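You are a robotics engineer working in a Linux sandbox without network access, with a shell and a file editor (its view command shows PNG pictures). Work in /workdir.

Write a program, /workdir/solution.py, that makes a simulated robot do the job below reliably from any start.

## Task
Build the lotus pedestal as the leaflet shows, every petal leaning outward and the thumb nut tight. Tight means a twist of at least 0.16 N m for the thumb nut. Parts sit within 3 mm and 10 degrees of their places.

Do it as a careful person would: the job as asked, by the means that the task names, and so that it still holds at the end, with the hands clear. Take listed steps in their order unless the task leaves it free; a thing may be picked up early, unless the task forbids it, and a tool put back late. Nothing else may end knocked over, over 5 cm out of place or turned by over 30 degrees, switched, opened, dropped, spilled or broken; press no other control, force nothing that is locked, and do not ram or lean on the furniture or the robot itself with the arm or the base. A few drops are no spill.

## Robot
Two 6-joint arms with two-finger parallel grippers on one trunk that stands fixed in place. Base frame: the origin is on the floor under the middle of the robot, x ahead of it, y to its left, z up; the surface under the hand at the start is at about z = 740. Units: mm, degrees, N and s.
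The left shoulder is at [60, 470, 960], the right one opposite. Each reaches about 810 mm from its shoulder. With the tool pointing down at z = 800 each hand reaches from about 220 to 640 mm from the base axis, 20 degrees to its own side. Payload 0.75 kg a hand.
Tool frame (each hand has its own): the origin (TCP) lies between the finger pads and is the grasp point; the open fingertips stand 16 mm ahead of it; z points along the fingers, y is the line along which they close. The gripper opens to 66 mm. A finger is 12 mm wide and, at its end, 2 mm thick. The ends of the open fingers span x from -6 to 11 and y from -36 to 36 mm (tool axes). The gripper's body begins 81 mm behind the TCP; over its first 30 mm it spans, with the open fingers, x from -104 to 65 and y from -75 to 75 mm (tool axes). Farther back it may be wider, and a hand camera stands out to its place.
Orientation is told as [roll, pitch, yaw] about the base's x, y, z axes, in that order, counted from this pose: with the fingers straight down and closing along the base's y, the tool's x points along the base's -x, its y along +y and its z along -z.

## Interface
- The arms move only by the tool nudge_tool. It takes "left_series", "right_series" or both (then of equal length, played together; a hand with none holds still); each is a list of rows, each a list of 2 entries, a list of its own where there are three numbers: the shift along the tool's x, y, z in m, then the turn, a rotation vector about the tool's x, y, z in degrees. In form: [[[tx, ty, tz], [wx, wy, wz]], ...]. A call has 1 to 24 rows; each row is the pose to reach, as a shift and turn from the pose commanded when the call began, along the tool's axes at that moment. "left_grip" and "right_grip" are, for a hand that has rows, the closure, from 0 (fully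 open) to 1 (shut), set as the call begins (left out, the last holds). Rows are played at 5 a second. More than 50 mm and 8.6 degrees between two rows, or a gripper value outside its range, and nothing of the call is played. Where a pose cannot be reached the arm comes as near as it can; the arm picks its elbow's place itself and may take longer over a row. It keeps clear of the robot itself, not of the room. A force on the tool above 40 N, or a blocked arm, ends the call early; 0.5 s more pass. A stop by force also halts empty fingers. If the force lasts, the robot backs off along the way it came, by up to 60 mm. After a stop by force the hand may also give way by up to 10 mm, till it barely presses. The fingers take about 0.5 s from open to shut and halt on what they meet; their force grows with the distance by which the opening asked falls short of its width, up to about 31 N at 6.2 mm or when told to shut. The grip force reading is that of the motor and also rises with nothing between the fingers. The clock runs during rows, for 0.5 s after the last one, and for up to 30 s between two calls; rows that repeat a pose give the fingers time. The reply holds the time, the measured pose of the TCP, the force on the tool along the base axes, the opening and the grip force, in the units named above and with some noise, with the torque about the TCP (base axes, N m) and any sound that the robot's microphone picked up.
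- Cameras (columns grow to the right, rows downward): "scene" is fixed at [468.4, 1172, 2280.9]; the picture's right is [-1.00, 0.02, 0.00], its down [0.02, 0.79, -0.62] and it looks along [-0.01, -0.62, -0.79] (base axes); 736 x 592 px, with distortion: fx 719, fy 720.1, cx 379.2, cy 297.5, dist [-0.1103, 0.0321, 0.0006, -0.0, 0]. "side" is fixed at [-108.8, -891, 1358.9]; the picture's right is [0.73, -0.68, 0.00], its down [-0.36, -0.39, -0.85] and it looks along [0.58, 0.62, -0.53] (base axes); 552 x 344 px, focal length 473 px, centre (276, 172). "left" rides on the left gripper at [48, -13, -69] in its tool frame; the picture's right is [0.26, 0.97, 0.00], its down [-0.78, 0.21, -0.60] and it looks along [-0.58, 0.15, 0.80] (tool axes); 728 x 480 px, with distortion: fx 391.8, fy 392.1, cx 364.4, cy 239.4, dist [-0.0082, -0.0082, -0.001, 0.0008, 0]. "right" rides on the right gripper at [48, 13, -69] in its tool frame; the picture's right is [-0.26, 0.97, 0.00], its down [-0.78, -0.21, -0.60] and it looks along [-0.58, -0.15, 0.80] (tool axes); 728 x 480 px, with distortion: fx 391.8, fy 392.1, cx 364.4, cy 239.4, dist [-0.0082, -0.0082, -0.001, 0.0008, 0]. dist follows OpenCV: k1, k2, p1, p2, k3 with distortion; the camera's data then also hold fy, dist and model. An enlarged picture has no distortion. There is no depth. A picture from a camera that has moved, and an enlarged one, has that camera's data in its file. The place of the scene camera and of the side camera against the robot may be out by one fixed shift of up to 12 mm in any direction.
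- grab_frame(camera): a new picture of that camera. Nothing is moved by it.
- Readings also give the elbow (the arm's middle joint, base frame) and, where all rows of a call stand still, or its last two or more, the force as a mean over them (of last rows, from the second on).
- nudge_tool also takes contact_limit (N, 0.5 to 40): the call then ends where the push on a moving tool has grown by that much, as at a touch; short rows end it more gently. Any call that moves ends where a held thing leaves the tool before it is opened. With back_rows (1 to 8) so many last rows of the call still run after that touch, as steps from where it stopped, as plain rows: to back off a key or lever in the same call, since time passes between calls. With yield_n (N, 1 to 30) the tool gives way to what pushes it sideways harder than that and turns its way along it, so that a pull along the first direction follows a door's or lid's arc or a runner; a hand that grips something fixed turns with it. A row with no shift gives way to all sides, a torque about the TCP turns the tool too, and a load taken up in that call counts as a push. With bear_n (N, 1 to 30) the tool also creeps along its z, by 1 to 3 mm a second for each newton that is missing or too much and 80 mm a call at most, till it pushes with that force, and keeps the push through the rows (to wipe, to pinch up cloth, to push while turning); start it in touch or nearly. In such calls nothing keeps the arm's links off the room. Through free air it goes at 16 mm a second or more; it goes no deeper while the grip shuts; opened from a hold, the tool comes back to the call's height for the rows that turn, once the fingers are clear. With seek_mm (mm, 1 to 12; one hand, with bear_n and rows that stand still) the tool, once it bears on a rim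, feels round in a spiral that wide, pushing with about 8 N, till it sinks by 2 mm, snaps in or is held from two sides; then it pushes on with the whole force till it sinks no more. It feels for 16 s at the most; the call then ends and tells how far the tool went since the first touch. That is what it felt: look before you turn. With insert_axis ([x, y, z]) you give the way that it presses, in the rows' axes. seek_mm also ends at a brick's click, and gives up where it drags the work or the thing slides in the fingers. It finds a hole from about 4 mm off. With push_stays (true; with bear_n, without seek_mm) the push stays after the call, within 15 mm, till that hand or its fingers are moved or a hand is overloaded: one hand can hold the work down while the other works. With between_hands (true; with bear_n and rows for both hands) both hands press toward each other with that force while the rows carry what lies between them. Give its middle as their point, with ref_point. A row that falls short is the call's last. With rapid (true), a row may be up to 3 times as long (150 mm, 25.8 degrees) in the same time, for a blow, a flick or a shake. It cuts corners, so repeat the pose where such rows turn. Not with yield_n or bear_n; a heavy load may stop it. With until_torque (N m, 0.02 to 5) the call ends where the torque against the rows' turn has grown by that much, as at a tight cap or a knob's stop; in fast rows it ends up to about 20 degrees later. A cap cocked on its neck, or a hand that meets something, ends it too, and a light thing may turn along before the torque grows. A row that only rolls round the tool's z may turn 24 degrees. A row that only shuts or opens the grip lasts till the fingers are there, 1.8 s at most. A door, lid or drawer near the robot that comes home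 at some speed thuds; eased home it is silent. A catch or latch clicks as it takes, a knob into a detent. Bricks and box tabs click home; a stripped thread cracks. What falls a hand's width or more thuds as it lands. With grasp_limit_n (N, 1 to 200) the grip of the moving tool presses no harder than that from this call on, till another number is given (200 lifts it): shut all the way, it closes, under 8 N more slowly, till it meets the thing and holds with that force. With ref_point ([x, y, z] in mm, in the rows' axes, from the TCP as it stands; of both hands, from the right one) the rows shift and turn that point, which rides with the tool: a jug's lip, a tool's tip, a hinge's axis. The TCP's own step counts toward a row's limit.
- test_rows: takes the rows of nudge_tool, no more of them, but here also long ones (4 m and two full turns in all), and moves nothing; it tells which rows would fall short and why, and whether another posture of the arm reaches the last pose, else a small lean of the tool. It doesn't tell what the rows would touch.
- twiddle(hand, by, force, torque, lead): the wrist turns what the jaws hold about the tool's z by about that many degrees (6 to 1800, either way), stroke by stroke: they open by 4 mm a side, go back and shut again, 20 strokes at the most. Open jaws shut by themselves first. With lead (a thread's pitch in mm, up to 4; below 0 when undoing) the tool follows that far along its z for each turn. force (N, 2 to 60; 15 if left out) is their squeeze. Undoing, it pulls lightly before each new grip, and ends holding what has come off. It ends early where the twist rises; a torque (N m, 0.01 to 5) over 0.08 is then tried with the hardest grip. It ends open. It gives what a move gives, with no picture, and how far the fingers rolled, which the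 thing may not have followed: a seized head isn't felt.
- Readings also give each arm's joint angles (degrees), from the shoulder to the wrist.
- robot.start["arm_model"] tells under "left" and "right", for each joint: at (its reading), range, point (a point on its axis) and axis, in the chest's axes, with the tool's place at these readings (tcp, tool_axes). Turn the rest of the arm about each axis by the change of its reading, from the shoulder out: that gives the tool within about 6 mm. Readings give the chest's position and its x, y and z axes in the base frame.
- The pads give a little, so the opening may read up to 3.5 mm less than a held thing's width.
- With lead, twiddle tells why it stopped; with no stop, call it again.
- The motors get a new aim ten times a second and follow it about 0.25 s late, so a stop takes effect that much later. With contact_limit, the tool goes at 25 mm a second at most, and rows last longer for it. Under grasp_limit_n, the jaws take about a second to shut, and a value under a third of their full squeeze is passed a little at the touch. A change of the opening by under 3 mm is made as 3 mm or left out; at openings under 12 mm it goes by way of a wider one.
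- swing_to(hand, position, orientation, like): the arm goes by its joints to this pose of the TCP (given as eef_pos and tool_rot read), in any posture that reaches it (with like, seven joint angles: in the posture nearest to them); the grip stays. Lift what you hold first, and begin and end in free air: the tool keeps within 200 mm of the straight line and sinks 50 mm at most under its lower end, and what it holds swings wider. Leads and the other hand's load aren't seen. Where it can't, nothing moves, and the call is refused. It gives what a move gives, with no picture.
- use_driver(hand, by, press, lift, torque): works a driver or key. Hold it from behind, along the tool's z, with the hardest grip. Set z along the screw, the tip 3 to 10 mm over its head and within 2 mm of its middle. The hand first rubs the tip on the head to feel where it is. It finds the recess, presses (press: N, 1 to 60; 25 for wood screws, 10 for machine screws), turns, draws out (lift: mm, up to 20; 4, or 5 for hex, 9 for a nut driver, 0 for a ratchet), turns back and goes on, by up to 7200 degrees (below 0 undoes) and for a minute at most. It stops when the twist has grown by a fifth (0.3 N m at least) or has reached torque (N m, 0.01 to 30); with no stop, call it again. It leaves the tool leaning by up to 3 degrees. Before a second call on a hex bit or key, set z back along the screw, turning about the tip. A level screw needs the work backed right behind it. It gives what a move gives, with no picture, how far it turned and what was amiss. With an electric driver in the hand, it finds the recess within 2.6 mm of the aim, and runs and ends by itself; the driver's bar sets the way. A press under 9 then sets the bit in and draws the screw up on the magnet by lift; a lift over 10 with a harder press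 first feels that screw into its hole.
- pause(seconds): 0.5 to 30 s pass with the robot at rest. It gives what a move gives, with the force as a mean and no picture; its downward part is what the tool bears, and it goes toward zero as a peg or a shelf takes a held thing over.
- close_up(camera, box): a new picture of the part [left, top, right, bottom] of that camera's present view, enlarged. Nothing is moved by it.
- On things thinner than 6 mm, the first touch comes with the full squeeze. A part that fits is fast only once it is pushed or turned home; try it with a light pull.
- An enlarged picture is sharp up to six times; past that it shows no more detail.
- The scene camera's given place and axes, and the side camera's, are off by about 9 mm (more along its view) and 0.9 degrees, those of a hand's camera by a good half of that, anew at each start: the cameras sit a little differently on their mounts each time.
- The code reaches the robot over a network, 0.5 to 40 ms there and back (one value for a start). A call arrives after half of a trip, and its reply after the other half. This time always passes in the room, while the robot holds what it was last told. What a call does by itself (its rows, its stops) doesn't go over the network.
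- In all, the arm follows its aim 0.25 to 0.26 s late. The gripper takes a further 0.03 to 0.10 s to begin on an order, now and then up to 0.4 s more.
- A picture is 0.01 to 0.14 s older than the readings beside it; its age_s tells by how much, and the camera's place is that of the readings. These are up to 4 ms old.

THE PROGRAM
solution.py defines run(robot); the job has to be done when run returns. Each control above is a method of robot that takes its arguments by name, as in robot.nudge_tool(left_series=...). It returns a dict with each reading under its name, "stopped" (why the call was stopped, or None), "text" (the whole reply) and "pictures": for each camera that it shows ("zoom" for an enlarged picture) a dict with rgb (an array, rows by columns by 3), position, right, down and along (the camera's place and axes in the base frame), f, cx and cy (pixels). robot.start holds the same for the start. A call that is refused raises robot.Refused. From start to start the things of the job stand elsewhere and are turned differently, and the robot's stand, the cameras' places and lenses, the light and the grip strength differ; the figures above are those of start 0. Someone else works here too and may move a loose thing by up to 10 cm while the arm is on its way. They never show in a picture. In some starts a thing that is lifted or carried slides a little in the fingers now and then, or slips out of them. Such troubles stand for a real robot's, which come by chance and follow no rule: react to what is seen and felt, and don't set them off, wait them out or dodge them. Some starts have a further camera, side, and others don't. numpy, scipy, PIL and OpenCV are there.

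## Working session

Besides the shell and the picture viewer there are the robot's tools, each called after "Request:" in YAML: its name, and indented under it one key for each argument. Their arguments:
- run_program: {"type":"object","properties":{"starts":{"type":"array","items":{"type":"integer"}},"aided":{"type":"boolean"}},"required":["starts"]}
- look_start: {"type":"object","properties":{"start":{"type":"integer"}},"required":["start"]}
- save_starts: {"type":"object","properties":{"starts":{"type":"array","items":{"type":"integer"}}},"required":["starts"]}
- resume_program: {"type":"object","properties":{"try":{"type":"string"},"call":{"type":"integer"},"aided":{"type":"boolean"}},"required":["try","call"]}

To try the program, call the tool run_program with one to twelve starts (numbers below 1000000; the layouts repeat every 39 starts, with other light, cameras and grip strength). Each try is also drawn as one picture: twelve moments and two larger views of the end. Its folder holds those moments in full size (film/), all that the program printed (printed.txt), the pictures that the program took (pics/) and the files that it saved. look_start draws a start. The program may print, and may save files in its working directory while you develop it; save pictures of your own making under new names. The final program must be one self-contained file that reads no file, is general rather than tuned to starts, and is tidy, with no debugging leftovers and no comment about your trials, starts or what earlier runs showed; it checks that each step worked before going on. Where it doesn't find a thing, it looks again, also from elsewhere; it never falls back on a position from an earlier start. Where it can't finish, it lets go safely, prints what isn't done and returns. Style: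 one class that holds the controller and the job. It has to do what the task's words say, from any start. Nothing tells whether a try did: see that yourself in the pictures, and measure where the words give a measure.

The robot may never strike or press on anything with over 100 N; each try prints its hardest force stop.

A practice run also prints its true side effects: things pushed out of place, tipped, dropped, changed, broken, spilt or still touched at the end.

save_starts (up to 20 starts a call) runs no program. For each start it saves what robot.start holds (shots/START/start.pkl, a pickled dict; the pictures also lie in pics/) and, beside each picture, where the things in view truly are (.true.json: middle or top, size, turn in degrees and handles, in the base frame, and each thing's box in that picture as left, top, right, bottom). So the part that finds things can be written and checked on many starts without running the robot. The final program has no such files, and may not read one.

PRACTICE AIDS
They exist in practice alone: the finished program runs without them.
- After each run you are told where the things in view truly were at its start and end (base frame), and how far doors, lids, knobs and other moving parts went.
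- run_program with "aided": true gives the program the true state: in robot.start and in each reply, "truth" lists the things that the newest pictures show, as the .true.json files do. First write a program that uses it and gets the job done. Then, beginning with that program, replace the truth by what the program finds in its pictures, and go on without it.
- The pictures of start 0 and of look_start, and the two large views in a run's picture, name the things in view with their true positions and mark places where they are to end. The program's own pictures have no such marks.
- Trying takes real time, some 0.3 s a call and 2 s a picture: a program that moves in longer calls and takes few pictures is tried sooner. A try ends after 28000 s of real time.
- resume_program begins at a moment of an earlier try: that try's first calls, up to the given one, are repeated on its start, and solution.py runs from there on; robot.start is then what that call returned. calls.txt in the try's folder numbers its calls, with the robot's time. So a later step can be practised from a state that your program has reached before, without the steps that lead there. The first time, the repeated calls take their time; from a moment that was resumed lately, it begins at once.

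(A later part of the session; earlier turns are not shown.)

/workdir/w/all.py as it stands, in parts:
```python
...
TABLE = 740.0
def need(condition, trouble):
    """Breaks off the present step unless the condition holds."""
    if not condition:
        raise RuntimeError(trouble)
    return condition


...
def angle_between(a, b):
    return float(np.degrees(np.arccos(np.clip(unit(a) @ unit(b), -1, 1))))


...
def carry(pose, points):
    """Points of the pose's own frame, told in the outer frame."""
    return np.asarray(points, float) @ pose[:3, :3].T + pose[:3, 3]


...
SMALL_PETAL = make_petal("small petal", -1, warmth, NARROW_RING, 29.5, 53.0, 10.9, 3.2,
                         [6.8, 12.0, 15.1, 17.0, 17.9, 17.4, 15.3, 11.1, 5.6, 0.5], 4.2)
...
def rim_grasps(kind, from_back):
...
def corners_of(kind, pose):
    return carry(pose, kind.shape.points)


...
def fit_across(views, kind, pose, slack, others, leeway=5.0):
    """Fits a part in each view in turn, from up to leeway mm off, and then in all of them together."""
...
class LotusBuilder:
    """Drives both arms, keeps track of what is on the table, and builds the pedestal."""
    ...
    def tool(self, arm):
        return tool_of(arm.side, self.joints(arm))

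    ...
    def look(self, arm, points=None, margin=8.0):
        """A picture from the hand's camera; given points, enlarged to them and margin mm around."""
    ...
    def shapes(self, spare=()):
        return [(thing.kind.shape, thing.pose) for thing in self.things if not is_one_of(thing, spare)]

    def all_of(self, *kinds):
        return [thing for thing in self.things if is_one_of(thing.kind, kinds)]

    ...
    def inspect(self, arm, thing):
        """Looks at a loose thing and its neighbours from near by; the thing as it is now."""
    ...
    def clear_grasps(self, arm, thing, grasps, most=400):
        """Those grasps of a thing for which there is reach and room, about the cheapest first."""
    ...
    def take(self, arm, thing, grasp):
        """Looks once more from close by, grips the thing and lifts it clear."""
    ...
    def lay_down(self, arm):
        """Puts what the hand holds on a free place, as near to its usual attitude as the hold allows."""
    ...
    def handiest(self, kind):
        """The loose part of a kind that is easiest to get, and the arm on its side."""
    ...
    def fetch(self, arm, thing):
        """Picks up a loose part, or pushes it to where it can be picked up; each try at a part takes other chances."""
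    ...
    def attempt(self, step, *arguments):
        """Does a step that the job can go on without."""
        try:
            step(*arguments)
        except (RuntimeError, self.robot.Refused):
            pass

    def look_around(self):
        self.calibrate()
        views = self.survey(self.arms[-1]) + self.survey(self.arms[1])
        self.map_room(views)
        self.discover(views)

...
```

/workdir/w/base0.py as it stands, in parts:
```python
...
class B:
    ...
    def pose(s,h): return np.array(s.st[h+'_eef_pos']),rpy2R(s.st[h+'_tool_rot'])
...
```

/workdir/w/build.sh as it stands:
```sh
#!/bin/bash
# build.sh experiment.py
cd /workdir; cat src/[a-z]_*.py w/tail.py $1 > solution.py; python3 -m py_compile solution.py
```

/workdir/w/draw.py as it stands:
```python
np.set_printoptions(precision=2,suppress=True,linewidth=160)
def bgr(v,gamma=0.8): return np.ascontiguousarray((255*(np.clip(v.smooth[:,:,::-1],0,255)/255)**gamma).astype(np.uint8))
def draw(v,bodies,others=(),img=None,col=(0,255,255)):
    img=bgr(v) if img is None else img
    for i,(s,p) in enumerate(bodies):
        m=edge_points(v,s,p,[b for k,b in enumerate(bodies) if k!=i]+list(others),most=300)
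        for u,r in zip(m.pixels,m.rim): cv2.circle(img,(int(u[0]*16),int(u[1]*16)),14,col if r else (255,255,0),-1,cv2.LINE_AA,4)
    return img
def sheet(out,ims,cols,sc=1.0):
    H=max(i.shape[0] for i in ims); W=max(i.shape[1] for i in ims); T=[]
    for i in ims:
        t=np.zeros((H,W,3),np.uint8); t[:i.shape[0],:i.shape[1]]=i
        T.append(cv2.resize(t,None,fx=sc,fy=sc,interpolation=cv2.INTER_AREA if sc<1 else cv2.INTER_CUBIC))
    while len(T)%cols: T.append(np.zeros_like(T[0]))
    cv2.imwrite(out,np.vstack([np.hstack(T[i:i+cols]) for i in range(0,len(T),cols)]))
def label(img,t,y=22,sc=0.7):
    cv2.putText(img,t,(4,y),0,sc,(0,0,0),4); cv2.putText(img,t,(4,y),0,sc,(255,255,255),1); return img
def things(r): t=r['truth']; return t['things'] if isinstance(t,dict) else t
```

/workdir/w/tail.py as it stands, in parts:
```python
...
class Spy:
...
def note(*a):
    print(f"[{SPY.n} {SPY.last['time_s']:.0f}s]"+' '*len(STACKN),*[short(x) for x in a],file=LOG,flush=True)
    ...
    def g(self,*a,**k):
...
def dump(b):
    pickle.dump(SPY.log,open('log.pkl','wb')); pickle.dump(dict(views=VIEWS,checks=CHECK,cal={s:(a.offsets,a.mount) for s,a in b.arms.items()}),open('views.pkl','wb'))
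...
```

```bash
cd /workdir && cat src/k_petal.py src/m_job.py
```

```text
    # ------------------------------------------------------------ petals

    def petal_seats(self, kind):
        """The seats on the base of the slots that are still free."""
        seats = [self.built(kind.ring)[0].seat @ slot for slot in kind.ring.slots]
        return [seat for seat in seats if all(norm((seat - petal.seat)[:3, 3]) > 12 for petal in self.built(kind))]

    def slotting(self, arm, kind, hold, most=2.6):
        """The best free slot for a petal so held, or None if that costs more than most."""
        options = []
        for seat in self.petal_seats(kind):
            aside = wrap(bearing((self.base.pose @ seat)[:2, 0]) - self.azimuth_of(arm, self.base.pose[:3, 3]))
            options.append(Record(cost=(aside / 45) ** 2 + aside * arm.side / -60, seat=seat,
                                  pose=shift(Z * 34) @ self.base.pose @ seat @ inverse(hold)))
        obstacles = self.obstacles()
        return next((option for option in self.ranked(arm, options) if option.cost < most
                     and self.room_for(arm, [shift(-Z * 34) @ option.pose], 20, obstacles) > 0), None)

    def face_slot_to(self, arm, kind):
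        """Turns the base, if need be, until a free slot faces the arm."""
        for _ in range(3):
            if self.slotting(arm, kind, face_hold(kind, 0, 0)) and self.slotting(arm, kind, face_hold(kind, 0, 180)):
                return
            toward = self.azimuth_of(arm, self.base_place())
            asides = np.array([wrap(bearing((self.base.pose @ seat)[:2, 0]) - toward) for seat in self.petal_seats(kind)])
            yaws = np.arange(-150, 151, 5)
            worth = [np.clip(1.6 - (wrap(asides + yaw) / 40) ** 2, 0, 1.2).sum() - abs(yaw) / 400 for yaw in yaws]
            self.arrange_base(yaws[np.argmax(worth)])
        need(False, "no slot can be brought within reach")

    def receiving(self, arm, kind, hold, width):
        """The face grasps by which the other hand can take a petal that the arm holds so."""
        giver = self.hand_bodies(arm.side, inverse(hold), width) + self.hand_bodies(arm.side, inverse(hold), width + 10)[1:]
        clear = []
        for grasp in face_grasps(kind):
            taker = [body for back in (0, 30) for body in
                     self.hand_bodies(-arm.side, inverse(grasp.hold) @ shift(-Z * back), grasp.width + 2 * grasp.spare)]
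            gap = self.clearance(taker, giver, 12, table=False)
            if gap > 3.5:
                grasp.cost += (1 - gap / 12) ** 2
                clear.append(grasp)
        return clear

    def plan_petal_grasp(self, arm, thing):
        """By its faces if the petal stands free; else by its rims or from the side, best so that it can be handed over."""
        kind = thing.kind
        grasps = [grasp for grasp in islice(self.clear_grasps(arm, thing, face_grasps(kind)), 4) if grasp.room > 1.5]
        if not grasps:
            others = rim_grasps(kind, (thing.pose @ kind.blade)[2, 0] > 0.3) + face_grasps(kind, (36, -36, 55, -55, 80, -80))
            by_style = {}
            for grasp in self.clear_grasps(arm, thing, others, 600):
                if by_style.setdefault(grasp.style, grasp) is grasp and not grasp.by_faces:
                    grasp.cost += min((taking.cost for taking in self.receiving(arm, kind, grasp.hold, grasp.width)), default=2.5)
                if len(by_style) == 12:
                    break
            grasps = by_style.values()
        return min(grasps, key=lambda grasp: grasp.cost, default=None)

    def meeting(self, arm):
        """Where the arm holds its petal out, and the grasp with which the other hand takes it; or None."""
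        load, taker, obstacles = arm.load, self.other(arm), self.obstacles()
        grasps = self.receiving(arm, load.kind, load.hold, load.width)
        front = carry(self.table, [-self.table_size[0], 0, 0])[0]
        options = []
        for place in ([front + x, self.base.pose[1, 3] + y * arm.side, z] for x in (80, 140) for y, z in ((130, 990), (40, 1040), (170, 930))):
            for grasp in grasps:
                for aside, rise, roll in np.ndindex(5, 4, 8):
                    pointing = heading(self.azimuth_of(taker, place) + 130 + 25 * aside, -5 - 20 * rise)
                    pose = frame(place, pointing, Z) @ turn(Z * 45 * roll)
                    giving = self.reach(arm, pose @ grasp.hold @ inverse(load.hold))
                    if giving is not None:
                        cost = grasp.cost + self.strain(arm, giving) + (place[2] - 930) / 400
                        options.append(Record(cost=cost + np.abs(giving - self.joints(arm)).max() / 400, pose=pose, grasp=grasp, giving=giving))
        for option in self.ranked(taker, options)[:150]:
            poses = [option.pose @ shift(-Z * back) for back in (0, 30, 62)]
            offer = tool_of(arm.side, option.giving)
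            forearm = self.arm_bodies(arm, option.giving)[3:4]
            if (self.room_for(arm, [offer, offer @ shift(-Z * 55)], 66, obstacles, 20) >= 20
                    and self.room_for(taker, poses, 30, obstacles + forearm, 20) >= 20
                    and self.slotting(taker, load.kind, option.grasp.hold, 3.2)):
                return offer, option.grasp
        return None

    def hand_over(self, arm):
        """Passes a petal, held by its rims, to the other hand, which takes it by its faces."""
        load, taker, kind = arm.load, self.other(arm), arm.load.kind
        meeting = self.meeting(arm)
        if meeting is None:
            return self.lay_down(arm)
        offer, grasp = meeting
        need(self.bring(arm, offer), "no way to the other hand")
        need(arm.load, f"the {kind.name} slipped")
        opening = grasp.width + 2 * grasp.spare
        need(self.travel(taker, self.tool(arm) @ load.hold @ inverse(grasp.hold) @ shift(-Z * 62), width=opening),
             "no way to the other hand")
        view = self.look(arm, corners_of(kind, self.tool(arm) @ load.hold))
        need(self.measure_load(arm, [view], [2, 2, 2, 4, 4, 4]) > 0.5, f"the {kind.name} isn't seen in the jaws")
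        pose = self.tool(arm) @ load.hold @ inverse(grasp.hold)
        need(self.glide(taker, pose @ shift(-Z * 45)) and self.glide(taker, pose, 14), "the hands don't meet")
        self.settle(taker, pose, tolerance=1.0, tries=2)
        if not 0.3 * grasp.width < self.grip(taker, 0) < grasp.width + 3:
            self.let_go(taker, opening)
            need(False, f"the other hand missed the {kind.name}")
        taker.load = Record(kind=kind, hold=grasp.hold, width=taker.width, by_faces=True, tries=0)
        self.let_go(arm, load.width + 12)
        need(taker.load, f"the {kind.name} slipped")
        self.grip(arm, 66)
        self.measure_load(taker, [self.look(arm, corners_of(kind, self.tool(taker) @ grasp.hold))], [3, 3, 3, 7, 7, 7])

    def slot_views(self, watcher, kind, seat, hover):
        """Two close views of a slot and the tenon over it, from well apart."""
        slot = self.base.pose @ seat
        points = np.vstack([carry(slot, rectangle(6.5, 11, 0.5)), carry(hover, rectangle(7, 14, -TENON)),
                            carry(hover, rectangle(9, 19, 2))])
        shown = np.vstack([corners_of(kind, hover), corners_of(kind.ring, self.built(kind.ring)[0].pose)])
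        toward, views = self.azimuth_of(watcher, slot[:3, 3]), []
        for _ in range(2):
            taken = [view.pose[:3, 3] - slot[:3, 3] for view in views]
            wishes = [(abs(rise - 35) / 50 + distance / 120
                       + sum(max(60 - angle_between(eye * [1, 1, 0], heading(toward + aside)), 0) / 12 for eye in taken)
                       + (not taken) * (abs(aside) < 30) * 0.4,
                       toward + aside, rise, distance)
                      for aside in range(-75, 91, 15) for rise in (22, 35, 50) for distance in (170, 220)]
            views += filter(None, [self.look_at(watcher, points, wishes, frame_points=shown)])
        return need(views, "can't get a look at the slot")

    def insert(self, arm):
        """Sets the petal that the arm holds by its faces into a slot, while the other hand watches."""
        load, watcher, kind = arm.load, self.other(arm), arm.load.kind
        self.locate_base(watcher, self.watch(watcher))
        if not self.slotting(arm, kind, load.hold, 4.5):
            self.face_slot_to(arm, kind)
        way = self.slotting(arm, kind, load.hold, 4.5)
        if way is None:
            return self.lay_down(arm)
        need(self.bring(arm, way.pose), "no way to the slot")
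        need(arm.load, f"the {kind.name} slipped")
        self.glide(arm, shift(-Z * 13) @ way.pose)
        views = self.slot_views(watcher, kind, way.seat, self.tool(arm) @ load.hold)
        seat = self.sight_slot(views, arm, way.seat)
        seated = self.base.pose @ seat @ inverse(load.hold)
        offset = self.peck(arm, shift(Z * TENON) @ seated, -Z * TENON, 3.8)
        short = TENON if offset is None else self.lower(arm, shift(offset) @ seated, 5, (1.5, 2.5))
        need(arm.load, f"the {kind.name} slipped")
        if short > 4.5 or self.stands_on_ring(watcher, arm, seat):
            self.glide(arm, shift(Z * 30) @ seated, 10, free=False)
            need(False, f"the {kind.name} missed its slot")
        self.let_go(arm, load.width + 16)
        self.confirm_petal(watcher, kind, seat)

    def stands_on_ring(self, watcher, arm, seat):
        """Whether the watching hand plainly sees that the petal slid up in the jaws rather than into its slot."""
        kind, pose = arm.load.kind, self.base.pose @ seat
        view = self.look(watcher, np.vstack([corners_of(kind, pose), corners_of(kind.ring, self.built(kind.ring)[0].pose)]))
        self.true_view(view, self.built(BASE, kind.ring, *PETALS), [(kind.shape, pose)])
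        sunk = self.petal_in([view], kind, seat)
        raised = fit_across([view], kind, shift(Z * TENON) @ pose, [2, 2, 1.5, 6, 6, 6], self.shapes())
        if raised.support < max(sunk.support + 0.15, 0.62) or raised.pose[2, 3] - pose[2, 3] < 6:
            return False
        arm.load.hold = inverse(self.tool(arm)) @ raised.pose
        return True

    def peck(self, arm, entry, tip, depth):
        """Dips the held part's tip at a mouth and round about it; the offset at which it sank that deep, or None.

        With the tool at entry, the tip is in the mouth.
        """
        tip, axes = carry(arm.load.hold, tip), (entry @ arm.load.hold)[:3, :2]
        for step in ((0, 0), (0, 0), (1.3, 0), (-1.3, 0), (0, 1.6), (0, -1.6), (2.2, 0), (-2.2, 0)):
            above = shift(axes @ step + Z * 3) @ entry
            self.glide(arm, above, 8, free=False)
            self.settle(arm, above, tip, 0.9, 2)
            self.glide(arm, shift(-Z * 9.5) @ above, 4, free=False)
            need(arm.load, "a part slipped from the jaws")
            if (carry(entry, tip) - carry(self.tool(arm), tip))[2] > depth:
                return axes @ step
        return None

    def sight_slot(self, views, arm, seat):
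        """Measures the ring's turn on the post, and the held petal against it; the slot's seat as it is seen."""
        load = arm.load
        ring, held = self.built(load.kind.ring)[0], [(load.kind.shape, self.tool(arm) @ load.hold)]
        seen = [self.true_view(view, self.built(), held) for view in views]
        need(max(seen) > 0.5, "the base isn't where it was")
        found = fit_across(views, ring.kind, ring.pose, [0.4, 0.4, 0.4, 0.3, 0.3, 2.5], self.shapes([ring]) + held, 3)
        play = turn(Z * wrap(bearing(found.pose[:2, 0]) - bearing(ring.pose[:2, 0])))
        for thing in self.built(ring.kind, load.kind):
            thing.seat = play @ thing.seat
        self.put_base(self.base.pose)
        for view in views:
            self.true_view(view, self.built(BASE, ring.kind, load.kind), held)
        present = self.petal_in(views, load.kind, play @ seat, held)
        if present.support > 0.6 and present.share > 0.25:
            self.count_in(present, play @ seat)
            self.draw_back(arm, [Z * 30])
            need(False, "the slot is taken")
        need(self.measure_load(arm, views, [3, 3, 3, 5, 5, 5]) > 0.5, f"the {load.kind.name} isn't seen in the jaws")
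        return play @ seat

    def petal_in(self, views, kind, seat, others=()):
        """How a petal down in this slot fits the views, whatever its colour there."""
        plain = Record(shape=kind.shape, tint=None)
        found = fit_across(views, plain, self.base.pose @ seat @ turn(Y * 3), [1, 1, 2, 2, 4, 2], [*self.shapes(), *others], 3)
        found.kind, found.rise = kind, found.pose[2, 3] - (self.base.pose @ seat)[2, 3]
        return found

    def count_in(self, found, seat):
        self.add(found, seat @ turn(Y * turn_of(inverse(self.base.pose @ seat) @ found.pose)[1]))
        self.put_base(self.base.pose)

    def confirm_petal(self, watcher, kind, seat):
        """Takes a petal for built in, if the watching hand sees it down in its slot."""
        pose = self.base.pose @ seat
        views = [self.look(watcher, corners_of(kind, pose), 35)]
        self.true_view(views[0], self.built(), [(kind.shape, pose)])
        found = self.petal_in(views, kind, seat)
        if found.support < 0.55 or found.rise > 2.5:
            views.append(self.watch(watcher))
            self.true_view(views[1], self.built(), [(kind.shape, pose)])
            found = self.petal_in(views, kind, seat)
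        need(found.support > 0.45 and found.rise < 3.5, f"the {kind.name} isn't down in its slot")
        self.count_in(found, seat)

    def count_petals(self):
        """Looks at the rings from two sides, and puts right which slots hold a petal."""
        views = []
        for arm in self.arms.values():
            views.append(self.locate_base(arm, self.watch(arm)))
            self.true_view(views[-1], self.built())
        for kind in [kind for kind in PETALS if self.built(kind.ring)]:
            for petal in self.built(kind):
                self.forget(petal)
                fits = [self.petal_in([view], kind, petal.seat @ turn(Y * -3)) for view in views]
                if max(found.share for found in fits) < 0.4 or max(found.support for found in fits) > 0.4:
                    self.things.append(petal)
            for seat in self.petal_seats(kind):
                found = self.petal_in(views, kind, seat)
                if found.support > 0.62 and found.share > 0.3 and found.rise < 3.5 and self.missing([kind]):
                    self.count_in(found, seat)
    # ------------------------------------------------------------ the job

    def handiest(self, kind):
        """The loose part of a kind that is easiest to get, and the arm on its side."""
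        def nearest_arm(thing):
            return self.arms[1 if middle_of(thing)[1] > -40 * kind.side else -1]

        def trouble(thing):
            middle = middle_of(thing)
            return (60 * thing.failures + norm((middle - shoulder_of(nearest_arm(thing).side))[:2]) - 4 * middle[2]
                    - 0.5 * abs(middle[1]) + 3 * max(carry(inverse(self.table), middle)[0] + 100, 0))

        thing = min((thing for thing in self.all_of(kind) if thing.seat is None), key=trouble)
        return thing, nearest_arm(thing)

    def fetch(self, arm, thing):
        """Picks up a loose part, or pushes it to where it can be picked up; each try at a part takes other chances."""
        try:
            thing = self.inspect(arm, thing)
            grasp = (self.plan_petal_grasp if is_one_of(thing.kind, PETALS) else self.plan_hub_grasp)(arm, thing)
            awkward = grasp is None or grasp.skew > (45, 30, 45, 57)[thing.failures % 4]
            stroke = self.plan_push(arm, thing) if awkward else None
            if stroke:
                self.push(arm, thing, stroke)
            else:
                self.take(arm, thing, need(grasp, f"the {thing.kind.name} can be neither gripped nor pushed free"))
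        finally:
            thing.failures += 1

    def advance(self, kind):
        """Does the next thing that brings a part of this kind toward its seat."""
        arm = next((arm for arm in self.arms.values() if arm.load), None)
        if arm:
            arm.load.tries += 1
            if arm.load.tries > 3 or arm.load.kind is not kind:
                self.lay_down(arm)
            elif is_one_of(kind, PETALS):
                (self.insert if arm.load.by_faces else self.hand_over)(arm)
            else:
                (self.set_on_stud if kind is NUT else self.put_on_post)(arm)
        elif len(self.all_of(kind)) == len(self.built(kind)):
            if is_one_of(kind, PETALS):
                self.attempt(self.count_petals)
            if len(self.built(kind)) < kind.count:
                self.search_for(kind)
        else:
            thing, arm = self.handiest(kind)
            if is_one_of(kind, PETALS):
                standing = angle_between(thing.pose[:3, 2], Z) < 15 and thing.pose[2, 3] > TABLE + 14
                self.face_slot_to(arm if standing else self.other(arm), kind)
            self.fetch(arm, thing)

    def persist(self, step, progress, goal=1):
        """Repeats a step until the progress reaches the goal, starting anew wherever it goes wrong."""
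        trouble, tries = "it took too many tries", 0
        while progress() < goal:
            before, tries = progress(), tries + 1
            need(tries <= PATIENCE and self.clock < TIME_LIMIT, trouble)
            try:
                step()
            except (RuntimeError, self.robot.Refused) as error:
                trouble = str(error)
            tries *= progress() <= before

    def fit_all(self, kind):
        """Builds in all parts of a kind. The base goes to a handy place first, and petals are counted afterward."""
        if kind is LARGE_PETAL or kind is POD:
            self.attempt(self.arrange_base)
        for _ in range(3):
            self.persist(lambda: self.advance(kind), lambda: len(self.built(kind)), kind.count)
            if is_one_of(kind, PETALS):
                self.attempt(self.count_petals)
            if len(self.built(kind)) == kind.count:
                return

    def attempt(self, step, *arguments):
        """Does a step that the job can go on without."""
        try:
            step(*arguments)
        except (RuntimeError, self.robot.Refused):
            pass

    def look_around(self):
        self.calibrate()
        views = self.survey(self.arms[-1]) + self.survey(self.arms[1])
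        self.map_room(views)
        self.discover(views)

    def finish_nut(self):
        self.fit_all(NUT)
        self.turn_nut()

    def clear_hands(self):
        """Lays down what the hands still hold, and takes them away from the work."""
        for arm in self.arms.values():
            if arm.load:
                self.attempt(self.lay_down, arm)
            elif self.base:
                self.attempt(self.withdraw, arm)
        for arm in [*self.arms.values()] * 2:
            self.attempt(self.park, arm)

    def build(self):
        """Does the whole job, and tells what is left undone."""
        try:
            self.look_around()
            for kind in STEPS[:-1]:
                self.fit_all(kind)
            self.persist(self.finish_nut, lambda: self.twist, TIGHT)
        except (RuntimeError, self.robot.Refused) as error:
            print(f"Gave up: {error}.")
        self.clear_hands()
        undone = [f"{kind.count - len(self.built(kind))} x {kind.name} not fitted" for kind in STEPS
                  if len(self.built(kind)) < kind.count] + ["thumb nut not tight"] * (self.twist < TIGHT)
        print("Not done: " + ", ".join(undone) if undone else f"The pedestal is built; the nut took {self.twist:.2f} N m.")
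```

```bash
cd /workdir && cat src/f_control.py w/tail.py
```

```text
# ---------------------------------------------------------------- the robot at work

class LotusBuilder:
    """Drives both arms, keeps track of what is on the table, and builds the pedestal."""

    def __init__(self, robot):
        self.robot = robot
        self.arms = {side: Record(name=name, side=side, offsets=np.zeros(6), mount=np.eye(4), way=np.zeros(6, int),
                                  learnt_lag=np.zeros((2, 6)), lens=robot.start["pictures"][name], load=None)
                     for name, side in (("left", 1), ("right", -1))}
        self.things = []
        self.fixtures = []
        self.base = self.table = self.table_size = None
        self.searches, self.twist, self.clock = 0, 0.0, 0.0
        self.take_in(robot.start)
        for arm in self.arms.values():
            self.lose_aim(arm)

    # ------------------------------------------------------------ readings

    def take_in(self, reply):
        """Keeps the readings; the tool's pose refines the coarser joint angles."""
        self.clock = reply["time_s"]
        for arm in self.arms.values():
            joints = np.delete(np.array(reply[f"{arm.name}_joint angles"], float), 2)
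            pose = reading_pose(reply[f"{arm.name}_eef_pos"], reply[f"{arm.name}_tool_rot"])
            arm.read = least_squares(lambda q: np.r_[step_between(pose, tool_of(arm.side, q)), 2 * (q - joints)],
                                     joints, rounds=1)
            arm.width, arm.moment = reply[f"{arm.name}_width"], reply[f"{arm.name}_moment"][2]
            if arm.load and arm.width < 0.4 * arm.load.width:
                arm.load = None
        return reply

    def joints(self, arm):
        return arm.read + arm.offsets

    def tool(self, arm):
        return tool_of(arm.side, self.joints(arm))

    def other(self, arm):
        return self.arms[-arm.side]

    def reach(self, arm, pose):
        """The joints that truly put the tool at the pose, or None."""
        joints = joints_of(arm.side, pose)
        if joints is None or (joints - arm.offsets < LOWEST).any() or (joints - arm.offsets > HIGHEST).any():
            return None
        return joints

    # ------------------------------------------------------------ moving

    def lag(self, arm, read, way):
        return (usual_lag(arm.side, read) + arm.learnt_lag)[way, np.arange(6)]

    def lose_aim(self, arm):
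        """After a stop, the commanded joints can only be guessed."""
        arm.aim = arm.read + usual_lag(arm.side, arm.read).mean(0)
        arm.anchored = False

    def anchor(self, arm):
        """Makes the commanded joints known again, by a swing to where the arm is."""
        pose = tool_of(arm.side, arm.aim)
        r = (pose @ turn(Y * 180))[:3, :3]
        rotation = [bearing([r[2, 2], r[2, 1]]), -float(np.degrees(np.arcsin(r[2, 0]))), bearing(r[:2, 0])]
        try:
            self.take_in(self.robot.swing_to(hand=arm.name, position=pose[:3, 3].tolist(), orientation=rotation,
                                             like=np.insert(arm.aim, 2, 0).tolist()))
            arm.anchored = True
        except self.robot.Refused:
            pass

    def play(self, aims, width=None, **options):
        """Plays rows of commanded joints, given for each side; False if the robot stopped short."""
        count = max(len(rows) for rows in aims.values())
        for side in aims if width is not None else ():
            options[f"{self.arms[side].name}_grip"] = float(np.clip(1 - width / 66, 0, 1))
        for first in range(0, count, 22):
            chunks = {side: [rows[min(k, len(rows) - 1)] for k in range(first, min(first + 22, count))]
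                      for side, rows in aims.items()}
            for side, chunk in chunks.items():
                back = inverse(tool_of(side, self.arms[side].aim))
                steps = [back @ tool_of(side, joints) for joints in chunk]
                options[f"{self.arms[side].name}_series"] = [[(s[:3, 3] / 1000).tolist(), turn_of(s).tolist()]
                                                             for s in steps]
            reply = self.take_in(self.robot.nudge_tool(**options))
            if reply["stopped"] or "out of reach" in reply["text"]:
                for side in aims:
                    self.lose_aim(self.arms[side])
                return False
            for side, chunk in chunks.items():
                self.arms[side].aim = chunk[-1]
        return True

    def rows_for(self, arm, route, pace):
        """Commanded joints along a route of true joints, at up to pace mm a row, leading each joint's friction."""
        route = np.array([arm.read] + [joints - arm.offsets for joints in route])
        dense = subdivided(route, 3)
        poses = [tool_of(arm.side, joints) for joints in dense]
        steps = np.array([step_between(a, b) for a, b in zip(poses, poses[1:])])
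        effort = np.maximum(np.linalg.norm(steps[:, :3], axis=1), 5.7 * np.linalg.norm(steps[:, 3:], axis=1))
        effort = np.r_[0, np.cumsum(np.maximum(effort, 3 * np.abs(np.diff(dense, axis=0)).max(1)) + 1e-6)]
        shares = np.r_[0.4, np.ones(int(max(effort[-1] / pace + 0.3, 0))), 0.3] if effort[-1] > 3 else np.ones(1)
        marks = np.cumsum(shares) / shares.sum() * effort[-1]
        rows, before, aim = [], arm.read, arm.aim
        for joints in np.array([np.interp(marks, effort, column) for column in dense.T]).T:
            moving = np.abs(joints - before) > 0.02
            arm.way = np.where(moving, joints < before, arm.way)
            before = np.where(moving, joints, before)
            aim = np.where(moving, joints + self.lag(arm, joints, arm.way), aim)
            rows.append(aim)
        return self.within_limits(arm, rows)

    def within_limits(self, arm, rows):
        """The rows, with more between those that lie too far apart."""
        checked, waiting = [arm.aim], list(rows)
        while waiting:
            step = step_between(tool_of(arm.side, checked[-1]), tool_of(arm.side, waiting[0]))
            if norm(step[:3]) < 48.5 and norm(step[3:]) < 8.2:
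                checked.append(waiting.pop(0))
            else:
                waiting.insert(0, (checked[-1] + waiting[0]) / 2)
        return checked[1:]

    def follow(self, routes, pace=42.0, free=True, **options):
        """Moves arms along routes of true joints; in free air, it learns how far each joint trails."""
        before = {side: self.arms[side].read for side in routes}
        done = self.play({side: self.rows_for(self.arms[side], route, pace) for side, route in routes.items()},
                         **options)
        for side in routes if done and free else ():
            arm = self.arms[side]
            surprise = np.clip(arm.aim - arm.read - self.lag(arm, arm.read, arm.way), -0.6, 0.6)
            went = (arm.read - before[side]) * (1 - 2 * arm.way) > 0.25
            arm.learnt_lag[arm.way, np.arange(6)] += 0.4 * surprise * went
        return done

    def line(self, arm, start, end):
        """Joints along the straight line between two tool poses, or None if it leaves the arm's reach."""
        step = step_between(start, end)
        parts = np.linspace(0, 1, 2 + int(max(norm(step[:3]) / 12, norm(step[3:]) / 5)))[1:]
        route = [self.reach(arm, moved(start, step * part)) for part in parts]
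        if any(joints is None for joints in route) or (len(route) > 1 and np.abs(np.diff(route, axis=0)).max() > 40):
            return None
        return route

    def glide(self, arm, pose, pace=25.0, free=True, **options):
        """Moves the tool straight to the pose."""
        route = self.line(arm, self.tool(arm), pose)
        return route is not None and self.follow({arm.side: route}, pace, free, **options)

    def settle(self, arm, pose, point=(4, 0, 14), tolerance=0.9, tries=3):
        """Creeps until a point of the tool is where the pose puts it; tells how far off it stays."""
        goal = joints_of(arm.side, pose)
        for remaining in range(tries, -1, -1):
            here = carry(self.tool(arm), point)
            miss = norm((here - carry(pose, point)) * [1, 1, 0.6])
            if miss < tolerance or not remaining or goal is None:
                return miss
            error = goal - self.joints(arm)
            effect = [norm(carry(tool_of(arm.side, self.joints(arm) + step), point) - here) for step in np.diag(error)]
            moving = (np.array(effect) > tolerance / 2) | (np.abs(error) > 0.8)
            way = np.where(moving, error < 0, arm.way)
            turned_back = arm.read + error + 0.85 * self.lag(arm, arm.read, way) + 0.15 * (arm.aim - arm.read)
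            aim = np.where(way != arm.way, turned_back, arm.aim + 0.85 * error * moving)
            arm.way = way
            self.play({arm.side: self.within_limits(arm, [aim])})

    def grip(self, arm, width, force=200):
        """Opens or shuts the jaws to a width, with no more than that force; tells the width that they reached."""
        self.play({arm.side: [arm.aim]}, width, grasp_limit_n=force)
        return arm.width

    def strain(self, arm, joints):
        """A cost for postures near the joints' limits or with a twisted wrist."""
        read = joints - arm.offsets
        room = np.minimum(read - LOWEST, HIGHEST - read)
        return float((np.clip(1 - room / 22, 0, 1) ** 2).sum() + (read[3] / 150) ** 2 + (read[5] / 300) ** 2)

    def ranked(self, arm, options):
        """Those options whose tool pose is in reach, cheapest first, with the posture's strain counted in."""
        reached = [(option, self.reach(arm, option.pose)) for option in options]
        for option, joints in reached:
            option.cost += np.inf if joints is None else self.strain(arm, joints)
        return sorted((option for option, joints in reached if joints is not None), key=lambda option: option.cost)

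    # ------------------------------------------------------------ keeping clear

    def hand_bodies(self, side, pose, width):
        return [(PALM_SOLIDS[side], pose)] + [(FINGER_SOLIDS[sign], pose @ shift(Y * sign * width / 2))
                                              for sign in (1, -1)]

    def arm_bodies(self, arm, joints, width=None):
        """The palm, the two fingers, the forearm and, unless a width is given, what the hand holds."""
        pose = tool_of(arm.side, joints)
        elbow = elbow_of(arm.side, joints)
        bodies = self.hand_bodies(arm.side, pose, arm.width if width is None else width)
        bodies.append((FOREARM_SOLID, frame(elbow, pose[:3, 3] - HAND * pose[:3, 2] - elbow, Z)))
        if arm.load and width is None:
            bodies.append((arm.load.kind.solid, pose @ arm.load.hold))
        return bodies

    def obstacles(self, arm=None, spare=()):
        """All but the table that is in an arm's way, leaving out the spared things."""
        bodies = self.fixtures + [(thing.kind.solid, thing.pose) for thing in self.things if not is_one_of(thing, spare)]
        return bodies + (self.arm_bodies(self.other(arm), self.joints(self.other(arm))) if arm else [])

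    def clearance(self, bodies, obstacles, enough=30.0, table=True):
        gap = enough
        for body in bodies:
            if table:
                gap = min(gap, (body[0].dots @ body[1][2, :3]).min() + body[1][2, 3] - TABLE)
            for obstacle in obstacles:
                gap = gap_between(body, obstacle, gap) if gap > 0 else gap
        return gap

    def room_for(self, arm, poses, width, obstacles, enough=10.0):
        """The least gap around a hand at these poses. Its body needs more, and its fingertips may meet the table."""
        gap = enough
        for pose in poses:
            joints = self.reach(arm, pose)
            if joints is None:
                return -np.inf
            palm, *fingers, forearm = self.arm_bodies(arm, joints, width)
            if self.clearance(fingers, []) < -1.0:
                return -1.0
            gap = self.clearance(fingers, obstacles, gap, table=False)
            gap = self.clearance([palm, forearm], obstacles, gap + 4) - 4 if gap > 0 else gap
            if gap <= 0:
                break
        return gap

    def route_is_clear(self, arm, route, obstacles, ends, margin):
        """Whether a route keeps a margin, which may shrink toward the gaps at its two ends."""
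        dense = subdivided(route, np.array([2.5, 2.5, 2.5, 5, 5, 8]))
        places = np.array([carry(tool_of(arm.side, joints), [[0, 0, 0], [0, 75, -90]]) for joints in dense])
        gone = np.r_[0, np.cumsum(np.linalg.norm(np.diff(places, axis=0), axis=2).max(1))] * margin / 150
        margins = np.minimum(margin, np.minimum(ends[0] + gone, ends[1] + gone[-1] - gone) - 3)
        order = np.argsort((np.arange(len(dense)) * 0.618) % 1)
        return all(self.clearance(self.arm_bodies(arm, dense[k]), obstacles, max(margins[k], 0) + 1) >= margins[k]
                   for k in order)

    def route_to(self, arm, goal):
        """A clear route of joints to the goal: direct, or by way of higher poses. None if there is none."""
        start, obstacles = self.joints(arm), self.obstacles(arm)
        ends = [self.clearance(self.arm_bodies(arm, joints), obstacles) for joints in (start, goal)]
        if ends[1] < 3:
            return None

        def exits(joints):
            pose = tool_of(arm.side, joints)
            toward = unit((shoulder_of(arm.side) - pose[:3, 3]) * [1, 1, 0])
            ways = [-70 * pose[:3, 2], 60 * Z + 15 * toward, 140 * Z + 50 * toward, 230 * Z + 110 * toward,
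                    110 * Z - 25 * toward, 70 * Z + 90 * arm.side * Y]
            found = [self.reach(arm, shift(way) @ pose) for way in ways]
            return [[]] + [[via] for via in found if via is not None and np.abs(via - joints).max() < 100]

        middles = [[], [np.r_[(start + goal)[0] / 2, -10, 95, (start + goal)[3] / 2, 70, (start + goal)[5] / 2]],
                   [np.r_[start[0], -10, 95, start[3:]], np.r_[goal[0], -10, 95, goal[3:]]]]
        routes = [np.array([start, *out, *middle, *into, goal])
                  for out in exits(start) for middle in middles for into in exits(goal)]
        routes.sort(key=lambda route: np.abs(np.diff(route, axis=0) * [5, 5, 5, 3, 3, 3]).max(1).sum() + 5 * len(route))
        return next((route[1:] for margin in (22, 10) for route in routes
                     if self.route_is_clear(arm, route, obstacles, ends, margin)), None)

    def travel(self, arm, pose, **options):
        """Takes the tool to the pose by a clear route."""
        goal = self.reach(arm, pose)
        route = None if goal is None else self.route_to(arm, goal)
        done = route is not None and self.follow({arm.side: route}, 36.0 if arm.load else 45.0, **options)
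        if done and not arm.anchored and self.clearance(self.arm_bodies(arm, goal), self.obstacles(arm), 50) >= 50:
            self.anchor(arm)
        return done

    def bring(self, arm, pose, **options):
        """Travels to the pose; if need be, the other hand makes way first."""
        return self.travel(arm, pose, **options) or self.park(self.other(arm)) and self.travel(arm, pose, **options)

    def park(self, arm):
        return self.travel(arm, frame([400, 400 * arm.side, 1020], -Z, heading(180 - 12 * arm.side)))

    # ------------------------------------------------------------ looking

    def place_view(self, view):
        """Gives a view its camera's true pose."""
        arm = self.arms[view.side]
        view.pose = (tool_of(arm.side, view.read + arm.offsets) @ inverse(tool_of(arm.side, view.read))
                     @ view.reported @ arm.mount)

    def covers(self, arm, pose=None, own=True):
        """The shapes of a hand that hide things from a camera."""
        pose = self.tool(arm) if pose is None else pose
        fingers = [(FINGER_COVERS[sign], pose @ shift(Y * sign * arm.width / 2)) for sign in (1, -1)]
        return fingers if own else fingers + [(PALM_COVERS[arm.side], pose)]

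    def camera(self, arm, pose=None):
        """The view that the hand's camera has from a tool pose, without a picture."""
        pose = self.tool(arm) if pose is None else pose
        return Record(pose=pose @ camera_mount(arm.side) @ arm.mount, f=arm.lens["f"],
                      middle=np.array([arm.lens["cx"], arm.lens["cy"]]), size=np.array(arm.lens["rgb"].shape[1::-1]),
                      covers=self.covers(arm, pose) + self.covers(self.other(arm), own=False))

    def look(self, arm, points=None, margin=8.0):
        """A picture from the hand's camera; given points, enlarged to them and margin mm around."""
        camera, box = self.camera(arm), None
        if points is not None:
            pixels = np.clip(project(camera, points), 0, camera.size)
            rim = margin * camera.f / norm(np.mean(points, axis=0) - camera.pose[:3, 3])
            share = max(((np.ptp(pixels, axis=0) + 2 * rim) / camera.size).max(), 0.2)
            if share < 0.85:
                half = camera.size * share / 2
                middle = np.clip((pixels.min(0) + pixels.max(0)) / 2, half, camera.size - half)
                box = [int(edge) for edge in np.r_[middle - half, middle + half]]
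        if box:
            view = make_view(self.robot.close_up(camera=arm.name, box=box)["pictures"]["zoom"])
        else:
            view = make_view(self.robot.grab_frame(camera=arm.name)["pictures"][arm.name])
        view.side, view.read, view.covers = arm.side, arm.read, camera.covers
        self.place_view(view)
        return view

    def looking_pose(self, arm, target, azimuth, rise, distance, roll=0.0, row=130):
        """The tool pose whose camera sees the target in that picture row, from that direction.

        Without roll, the camera is on top of the hand and the picture is level.
        """
        sight = -heading(azimuth, rise)
        camera = frame(target - distance * sight, sight, heading(azimuth + 90)) @ turn(Z * roll)
        tip = np.degrees(np.arctan((row - arm.lens["cy"]) / arm.lens["f"]))
        return camera @ turn(X * tip) @ inverse(camera_mount(arm.side) @ arm.mount)

    def look_at(self, arm, points, wishes, spare=(), frame_points=None):
        """Goes to see points from the best of the wished (cost, azimuth, rise, distance) places; a view or None."""
        target = np.mean(points, axis=0)
        other = self.other(arm)
        screens = self.shapes(spare) + self.covers(other, own=False)
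        screens += [(other.load.kind.shape, self.tool(other) @ other.load.hold)] if other.load else []
        options = []
        for cost, azimuth, rise, distance in wishes:
            poses = [self.looking_pose(arm, target, azimuth, rise, distance, roll) for roll in range(-180, 180, 30)]
            blocked = hidden(self.camera(arm, poses[0]), points, screens).mean()
            options += [Record(cost=cost + 4 * blocked, pose=pose) for pose in poses]
        options = self.ranked(arm, options)
        for option in options:
            option.cost += np.abs(self.reach(arm, option.pose) - self.joints(arm)).max() / 200
        obstacles = self.obstacles(arm)
        clear = (option.pose for option in sorted(options, key=lambda option: option.cost)
                 if self.room_for(arm, [option.pose], 66, obstacles, 16) >= 16)
        if any(self.travel(arm, pose, width=None if arm.load else 66) for pose in islice(clear, 6)):
            return self.look(arm, frame_points)
        return None

    def azimuth_of(self, arm, point):
        """The direction in which the arm's shoulder lies from a point."""
        return bearing(shoulder_of(arm.side) - point)



# ======================= development harness
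import pickle, time, sys, os, traceback
exec(open('/workdir/w/draw.py').read())
class Spy:
    def __init__(s,robot): s.r=robot; s.start=robot.start; s.Refused=robot.Refused; s.log=[]; s.n=0; s.last=robot.start; s.truth=robot.start.get('truth'); s.t0=time.time()
    def __getattr__(s,name):
        def call(**kw):
            if name not in('grab_frame','close_up'): flush_snaps()
            s.n+=1; r=getattr(s.r,name)(**kw); e={k:v for k,v in r.items() if k not in('pictures','truth')}; e['call']=name; e['n']=s.n
            e['kw']={k:(v if 'series' not in k else len(v)) for k,v in kw.items()}; s.log.append(e)
            if 'time_s' in r: s.last=r
            if 'truth' in r: s.truth=r['truth']
            if r.get('stopped'): note('STOPPED',name,r['stopped'])
            for line in r.get('text','').split('\n'):
                if 'out of reach' in line: note('SHORT',line[-110:])
            for line in r.get('text','').split('\n'):
                if 'sound' in line or 'heard' in line: note('SOUND',line)
            return r
        return call
LOG=open('log.txt','w'); SPY=None; VIEWS=[]; PENDING=[]; B=None; STACKN=[]; KINDS={k.name:k for k in [BASE,LEAFLET,*RACKS,*LOOSE]}
def short(x):
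    if isinstance(x,(float,np.floating)): return f'{x:.2f}'
    if isinstance(x,np.ndarray): return short(np.r_[x[:3,3],turn_of(x)]) if x.shape==(4,4) else '['+' '.join(f'{v:.1f}' for v in x.ravel()[:8])+']'
    if isinstance(x,Record):
        if hasattr(x,'smooth'): return f'view{getattr(x,"n","")}'
        if hasattr(x,'name'): return x.name
        if hasattr(x,'rise'): return f'sup={x.support:.2f} share={x.share:.2f} rise={x.rise:.1f}'
        if hasattr(x,'kind') and hasattr(x,'pose'): return f'{getattr(x.kind,"name","")}@{short(x.pose[:3,3])}'
        return '{'+' '.join(f'{k}={short(v)}' for k,v in vars(x).items() if k in('style','cost','room','drop','width','opening','worth','change'))+'}'
    if isinstance(x,(list,tuple)): return '('+','.join(short(v) for v in x[:6])+')'
    return str(x)
def note(*a):
    print(f"[{SPY.n} {SPY.last['time_s']:.0f}s]"+' '*len(STACKN),*[short(x) for x in a],file=LOG,flush=True)
def world(b):
    return dict(things=[(t.kind.name,t.pose,t.seat) for t in b.things],loads={s:(a.load.kind.name,a.load.hold,a.load.width,a.load.by_faces) for s,a in b.arms.items() if a.load},table=b.table,table_size=b.table_size,
                arms={s:{k:v for k,v in vars(a).items() if k not in('lens','load')} for s,a in b.arms.items()})
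def flush_snaps():
    while PENDING:
        v,V=PENDING.pop(0); V['world']=world(B); V['true_pose']=v.pose
        if v.smooth is None or B.table is None: continue
        bodies=B.shapes()+[(a.load.kind.shape,B.tool(a)@a.load.hold) for a in B.arms.values() if a.load]
        cv2.imwrite(f'd{v.n:04d}.jpg',label(draw(v,bodies),f'{v.n} {V["tag"]}'),[1,80])
_look=LotusBuilder.look
def look(self,arm,*a,**k):
    v=_look(self,arm,*a,**k); v.n=SPY.n
    V=dict(n=SPY.n,side=arm.side,read=arm.read,pose=v.pose,reported=v.reported,f=v.f,middle=v.middle,tools={s:self.tool(x) for s,x in self.arms.items()},widths={s:x.width for s,x in self.arms.items()},truth=SPY.truth,tag=STACKN[-1] if STACKN else None,before=world(self))
    VIEWS.append(V); PENDING.append((v,V))
    return v
LotusBuilder.look=look
_play=LotusBuilder.play
def play(self,aims,*a,**k):
    r=_play(self,aims,*a,**k); SPY.log[-1]['aim']={s:a.aim.copy() for s,a in self.arms.items()}; SPY.log[-1]['read']={s:a.read.copy() for s,a in self.arms.items()}; SPY.log[-1]['tag']=STACKN[-1] if STACKN else None
    return r
LotusBuilder.play=play
def traced(name,enter):
    f=getattr(LotusBuilder,name)
    def g(self,*a,**k):
        if enter: note('>',name,*a[:3]); STACKN.append(name)
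        t0=time.process_time(); h=[x.load.hold for x in a[:1] if name=='measure_load' and x.load]
        try: r=f(self,*a,**k)
        except Exception as e:
            if not getattr(e,'told',0): note('!!',name,repr(e)); e.told=1; flush_snaps()
            raise
        finally:
            if enter: STACKN.pop()
        dt=time.process_time()-t0
        if not enter: note(name,*[x for x in a[:1] if isinstance(x,Record)],'->',r,*([step_between(h[0],a[0].load.hold)] if h and a[0].load else []),*([f'cpu {dt:.0f}'] if dt>3 else []))
        return r
    setattr(LotusBuilder,name,g)
for n in 'calibrate tour_base survey search_for inspect take lay_down push count_petals put_on_post confirm_seated arrange_base shift_base hand_over insert confirm_petal set_on_stud turn_nut straddle tighten fetch locate_base'.split():
    if hasattr(LotusBuilder,n): traced(n,True)
for n in 'plan_hub_grasp plan_petal_grasp measure_load true_view lower peck settle grip meeting add identify_afresh sight_nut plan_push stands_on_ring petal_in'.split(): traced(n,False)
_advance=LotusBuilder.advance; CHECK={}
def advance(self,kind):
    CHECK[SPY.n]=world(self); dump(self)
    return _advance(self,kind)
LotusBuilder.advance=advance
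def dump(b):
    pickle.dump(SPY.log,open('log.pkl','wb')); pickle.dump(dict(views=VIEWS,checks=CHECK,cal={s:(a.offsets,a.mount) for s,a in b.arms.items()}),open('views.pkl','wb'))
def restore(b,W):
    b.things=[Record(kind=KINDS[n],pose=p,seat=s,failures=0) for n,p,s in W['things']]; b.base=b.all_of(BASE)[0]; b.table,b.table_size=W['table'],W['table_size']
    b.fixtures=[(WALL_SOLID,b.table),(PLATFORM_SOLID,np.eye(4))]
    for s,a in b.arms.items():
        vars(a).update({k:v for k,v in W['arms'][s].items() if k not in('read','width')}); l=W['loads'].get(s); a.load=l and Record(kind=KINDS[l[0]],hold=l[1],width=l[2],by_faces=l[3],tries=0)
def run(robot):
    global SPY,B
    SPY=Spy(robot)
    if 'arm_model' not in robot.start or robot.start.get('time_s',1)>0:
        SPY.start=SPY.last=dict(robot.pause(seconds=0.5)); SPY.start['pictures']={c:pickle.load(open('/workdir/shots/0/start.pkl','rb'))['pictures'][c] for c in('left','right')}
    B=b=LotusBuilder(SPY)
    try: experiment(b)
    except RuntimeError as e: print('gave up:',e)
    except Exception: print(traceback.format_exc()[-500:]); note(traceback.format_exc())
    flush_snaps(); dump(b)
    print('built',len(b.built())-1,'calls',SPY.n,'sim',SPY.last['time_s'],'real',round(time.time()-SPY.t0),'cpu',round(time.process_time()))
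```

```bash
cd /workdir && nproc && cat w/x7.py && cat > w/x8.py <<'EOF'
FORCE=[200,None]
_grip=LotusBuilder.grip
def grip(self,arm,width,force=200):
    if width==0 and FORCE[1] is not None:
        thing,grasp=FORCE[1]; FORCE[1]=None
        v=self.look(arm,corners_of(thing.kind,thing.pose),12)
        f=fit_across([v],thing.kind,thing.pose,[3,3,3,6,6,6],self.shapes([thing]))
        want=self.tool(arm)@grasp.hold; t=self.tool(arm)
        tips=carry(t,[[x,s*arm.width/2,16] for x in(-1.5,9.3) for s in (1,-1)])[:,2]-TABLE
        pre=f'sup {f.support:.2f} off(tool) {np.round(t[:3,:3].T@(carry(f.pose,thing.kind.blade[:3,3])-carry(want,thing.kind.blade[:3,3])),1)} tips {np.round(tips,1)}'
        w=_grip(self,arm,width,FORCE[0])
        self.look(arm,corners_of(thing.kind,thing.pose),12)
        note('TRIAL',grasp.style,'force',FORCE[0],'want',grasp.width,'got',w,pre)
        return w
    return _grip(self,arm,width,force)
LotusBuilder.grip=grip
def experiment(b):
    b.look_around()
    rng=np.random.default_rng(int(abs(b.base.pose[0,3])*1000))
    styles=[(45,36),(45,15),(30,36),(30,15),(15,27),(0,43),(45,43)]
    plan=[(s,t,f) for s,t in styles for f in (200,8)]
    arm=b.arms[-1]; kind=SMALL_PETAL
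    for k in rng.permutation(len(plan)):
        skew,tilt,force=plan[k]
        if b.clock>600: break
        try:
            gs=lambda:[g for g in rim_grasps(kind,False) if abs(g.style[0])==skew and abs(g.style[1])==tilt]
            things=sorted([t for t in b.all_of(kind) if t.pose[2,3]<TABLE+16 and angle_between(t.pose[:3,2],Z)>30],key=lambda t:t.failures)
            thing=next((t for t in things if next(b.clear_grasps(arm,t,gs()),None)),None)
            if thing is None:
                thing,_=b.handiest(kind); b.fetch(arm,thing)
                if arm.load: b.lay_down(arm)
                continue
            thing=b.inspect(arm,thing); thing.failures+=2
            grasp=need(next(b.clear_grasps(arm,thing,gs()),None),'no grasp')
            FORCE[:]=force,(thing,grasp)
            b.take(arm,thing,grasp)
            note('HELD',arm.width)
            b.lay_down(arm)
        except RuntimeError as e:
            FORCE[1]=None
            if arm.load: b.attempt(b.lay_down,arm)
        dump(b)
EOF
bash w/build.sh w/x8.py
```

```text
2
def experiment(b):
    b.look_around(); CHECK[SPY.n]=world(b); out=[]
    print('missing',[(k.name,k.count-len(b.all_of(k))) for k in b.missing(LOOSE+RACKS)])
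    def easy(t):
        keep=b.things; b.things=[o for o in keep if o is t or not is_one_of(o.kind,LOOSE)]
        g=b.plan_petal_grasp(b.arms[1 if t.pose[1,3]>-40*t.kind.side else -1],t); b.things=keep
        return g is not None and g.skew<=30
    hard=[(t.kind,middle_of(t)) for t in b.all_of(*PETALS) if not easy(t)]; note('HARD',[h[1] for h in hard])
    for kind,m in hard[:3]:
        arm=b.arms[1 if m[1]>-40*kind.side else -1]; n0=SPY.n
        for k in range(6):
            t=min(b.all_of(kind),key=lambda t:norm(middle_of(t)-m)); CHECK[SPY.n]=world(b)
            try: b.fetch(arm,t)
            except RuntimeError: pass
            if arm.load: break
            if is_one_of(t,b.things): m=middle_of(t)
        out.append((n0,k+1 if arm.load else 'FAIL'))
        if arm.load: b.attempt(b.lay_down,arm)
        if SPY.last['time_s']>520: break
    print(out)
```

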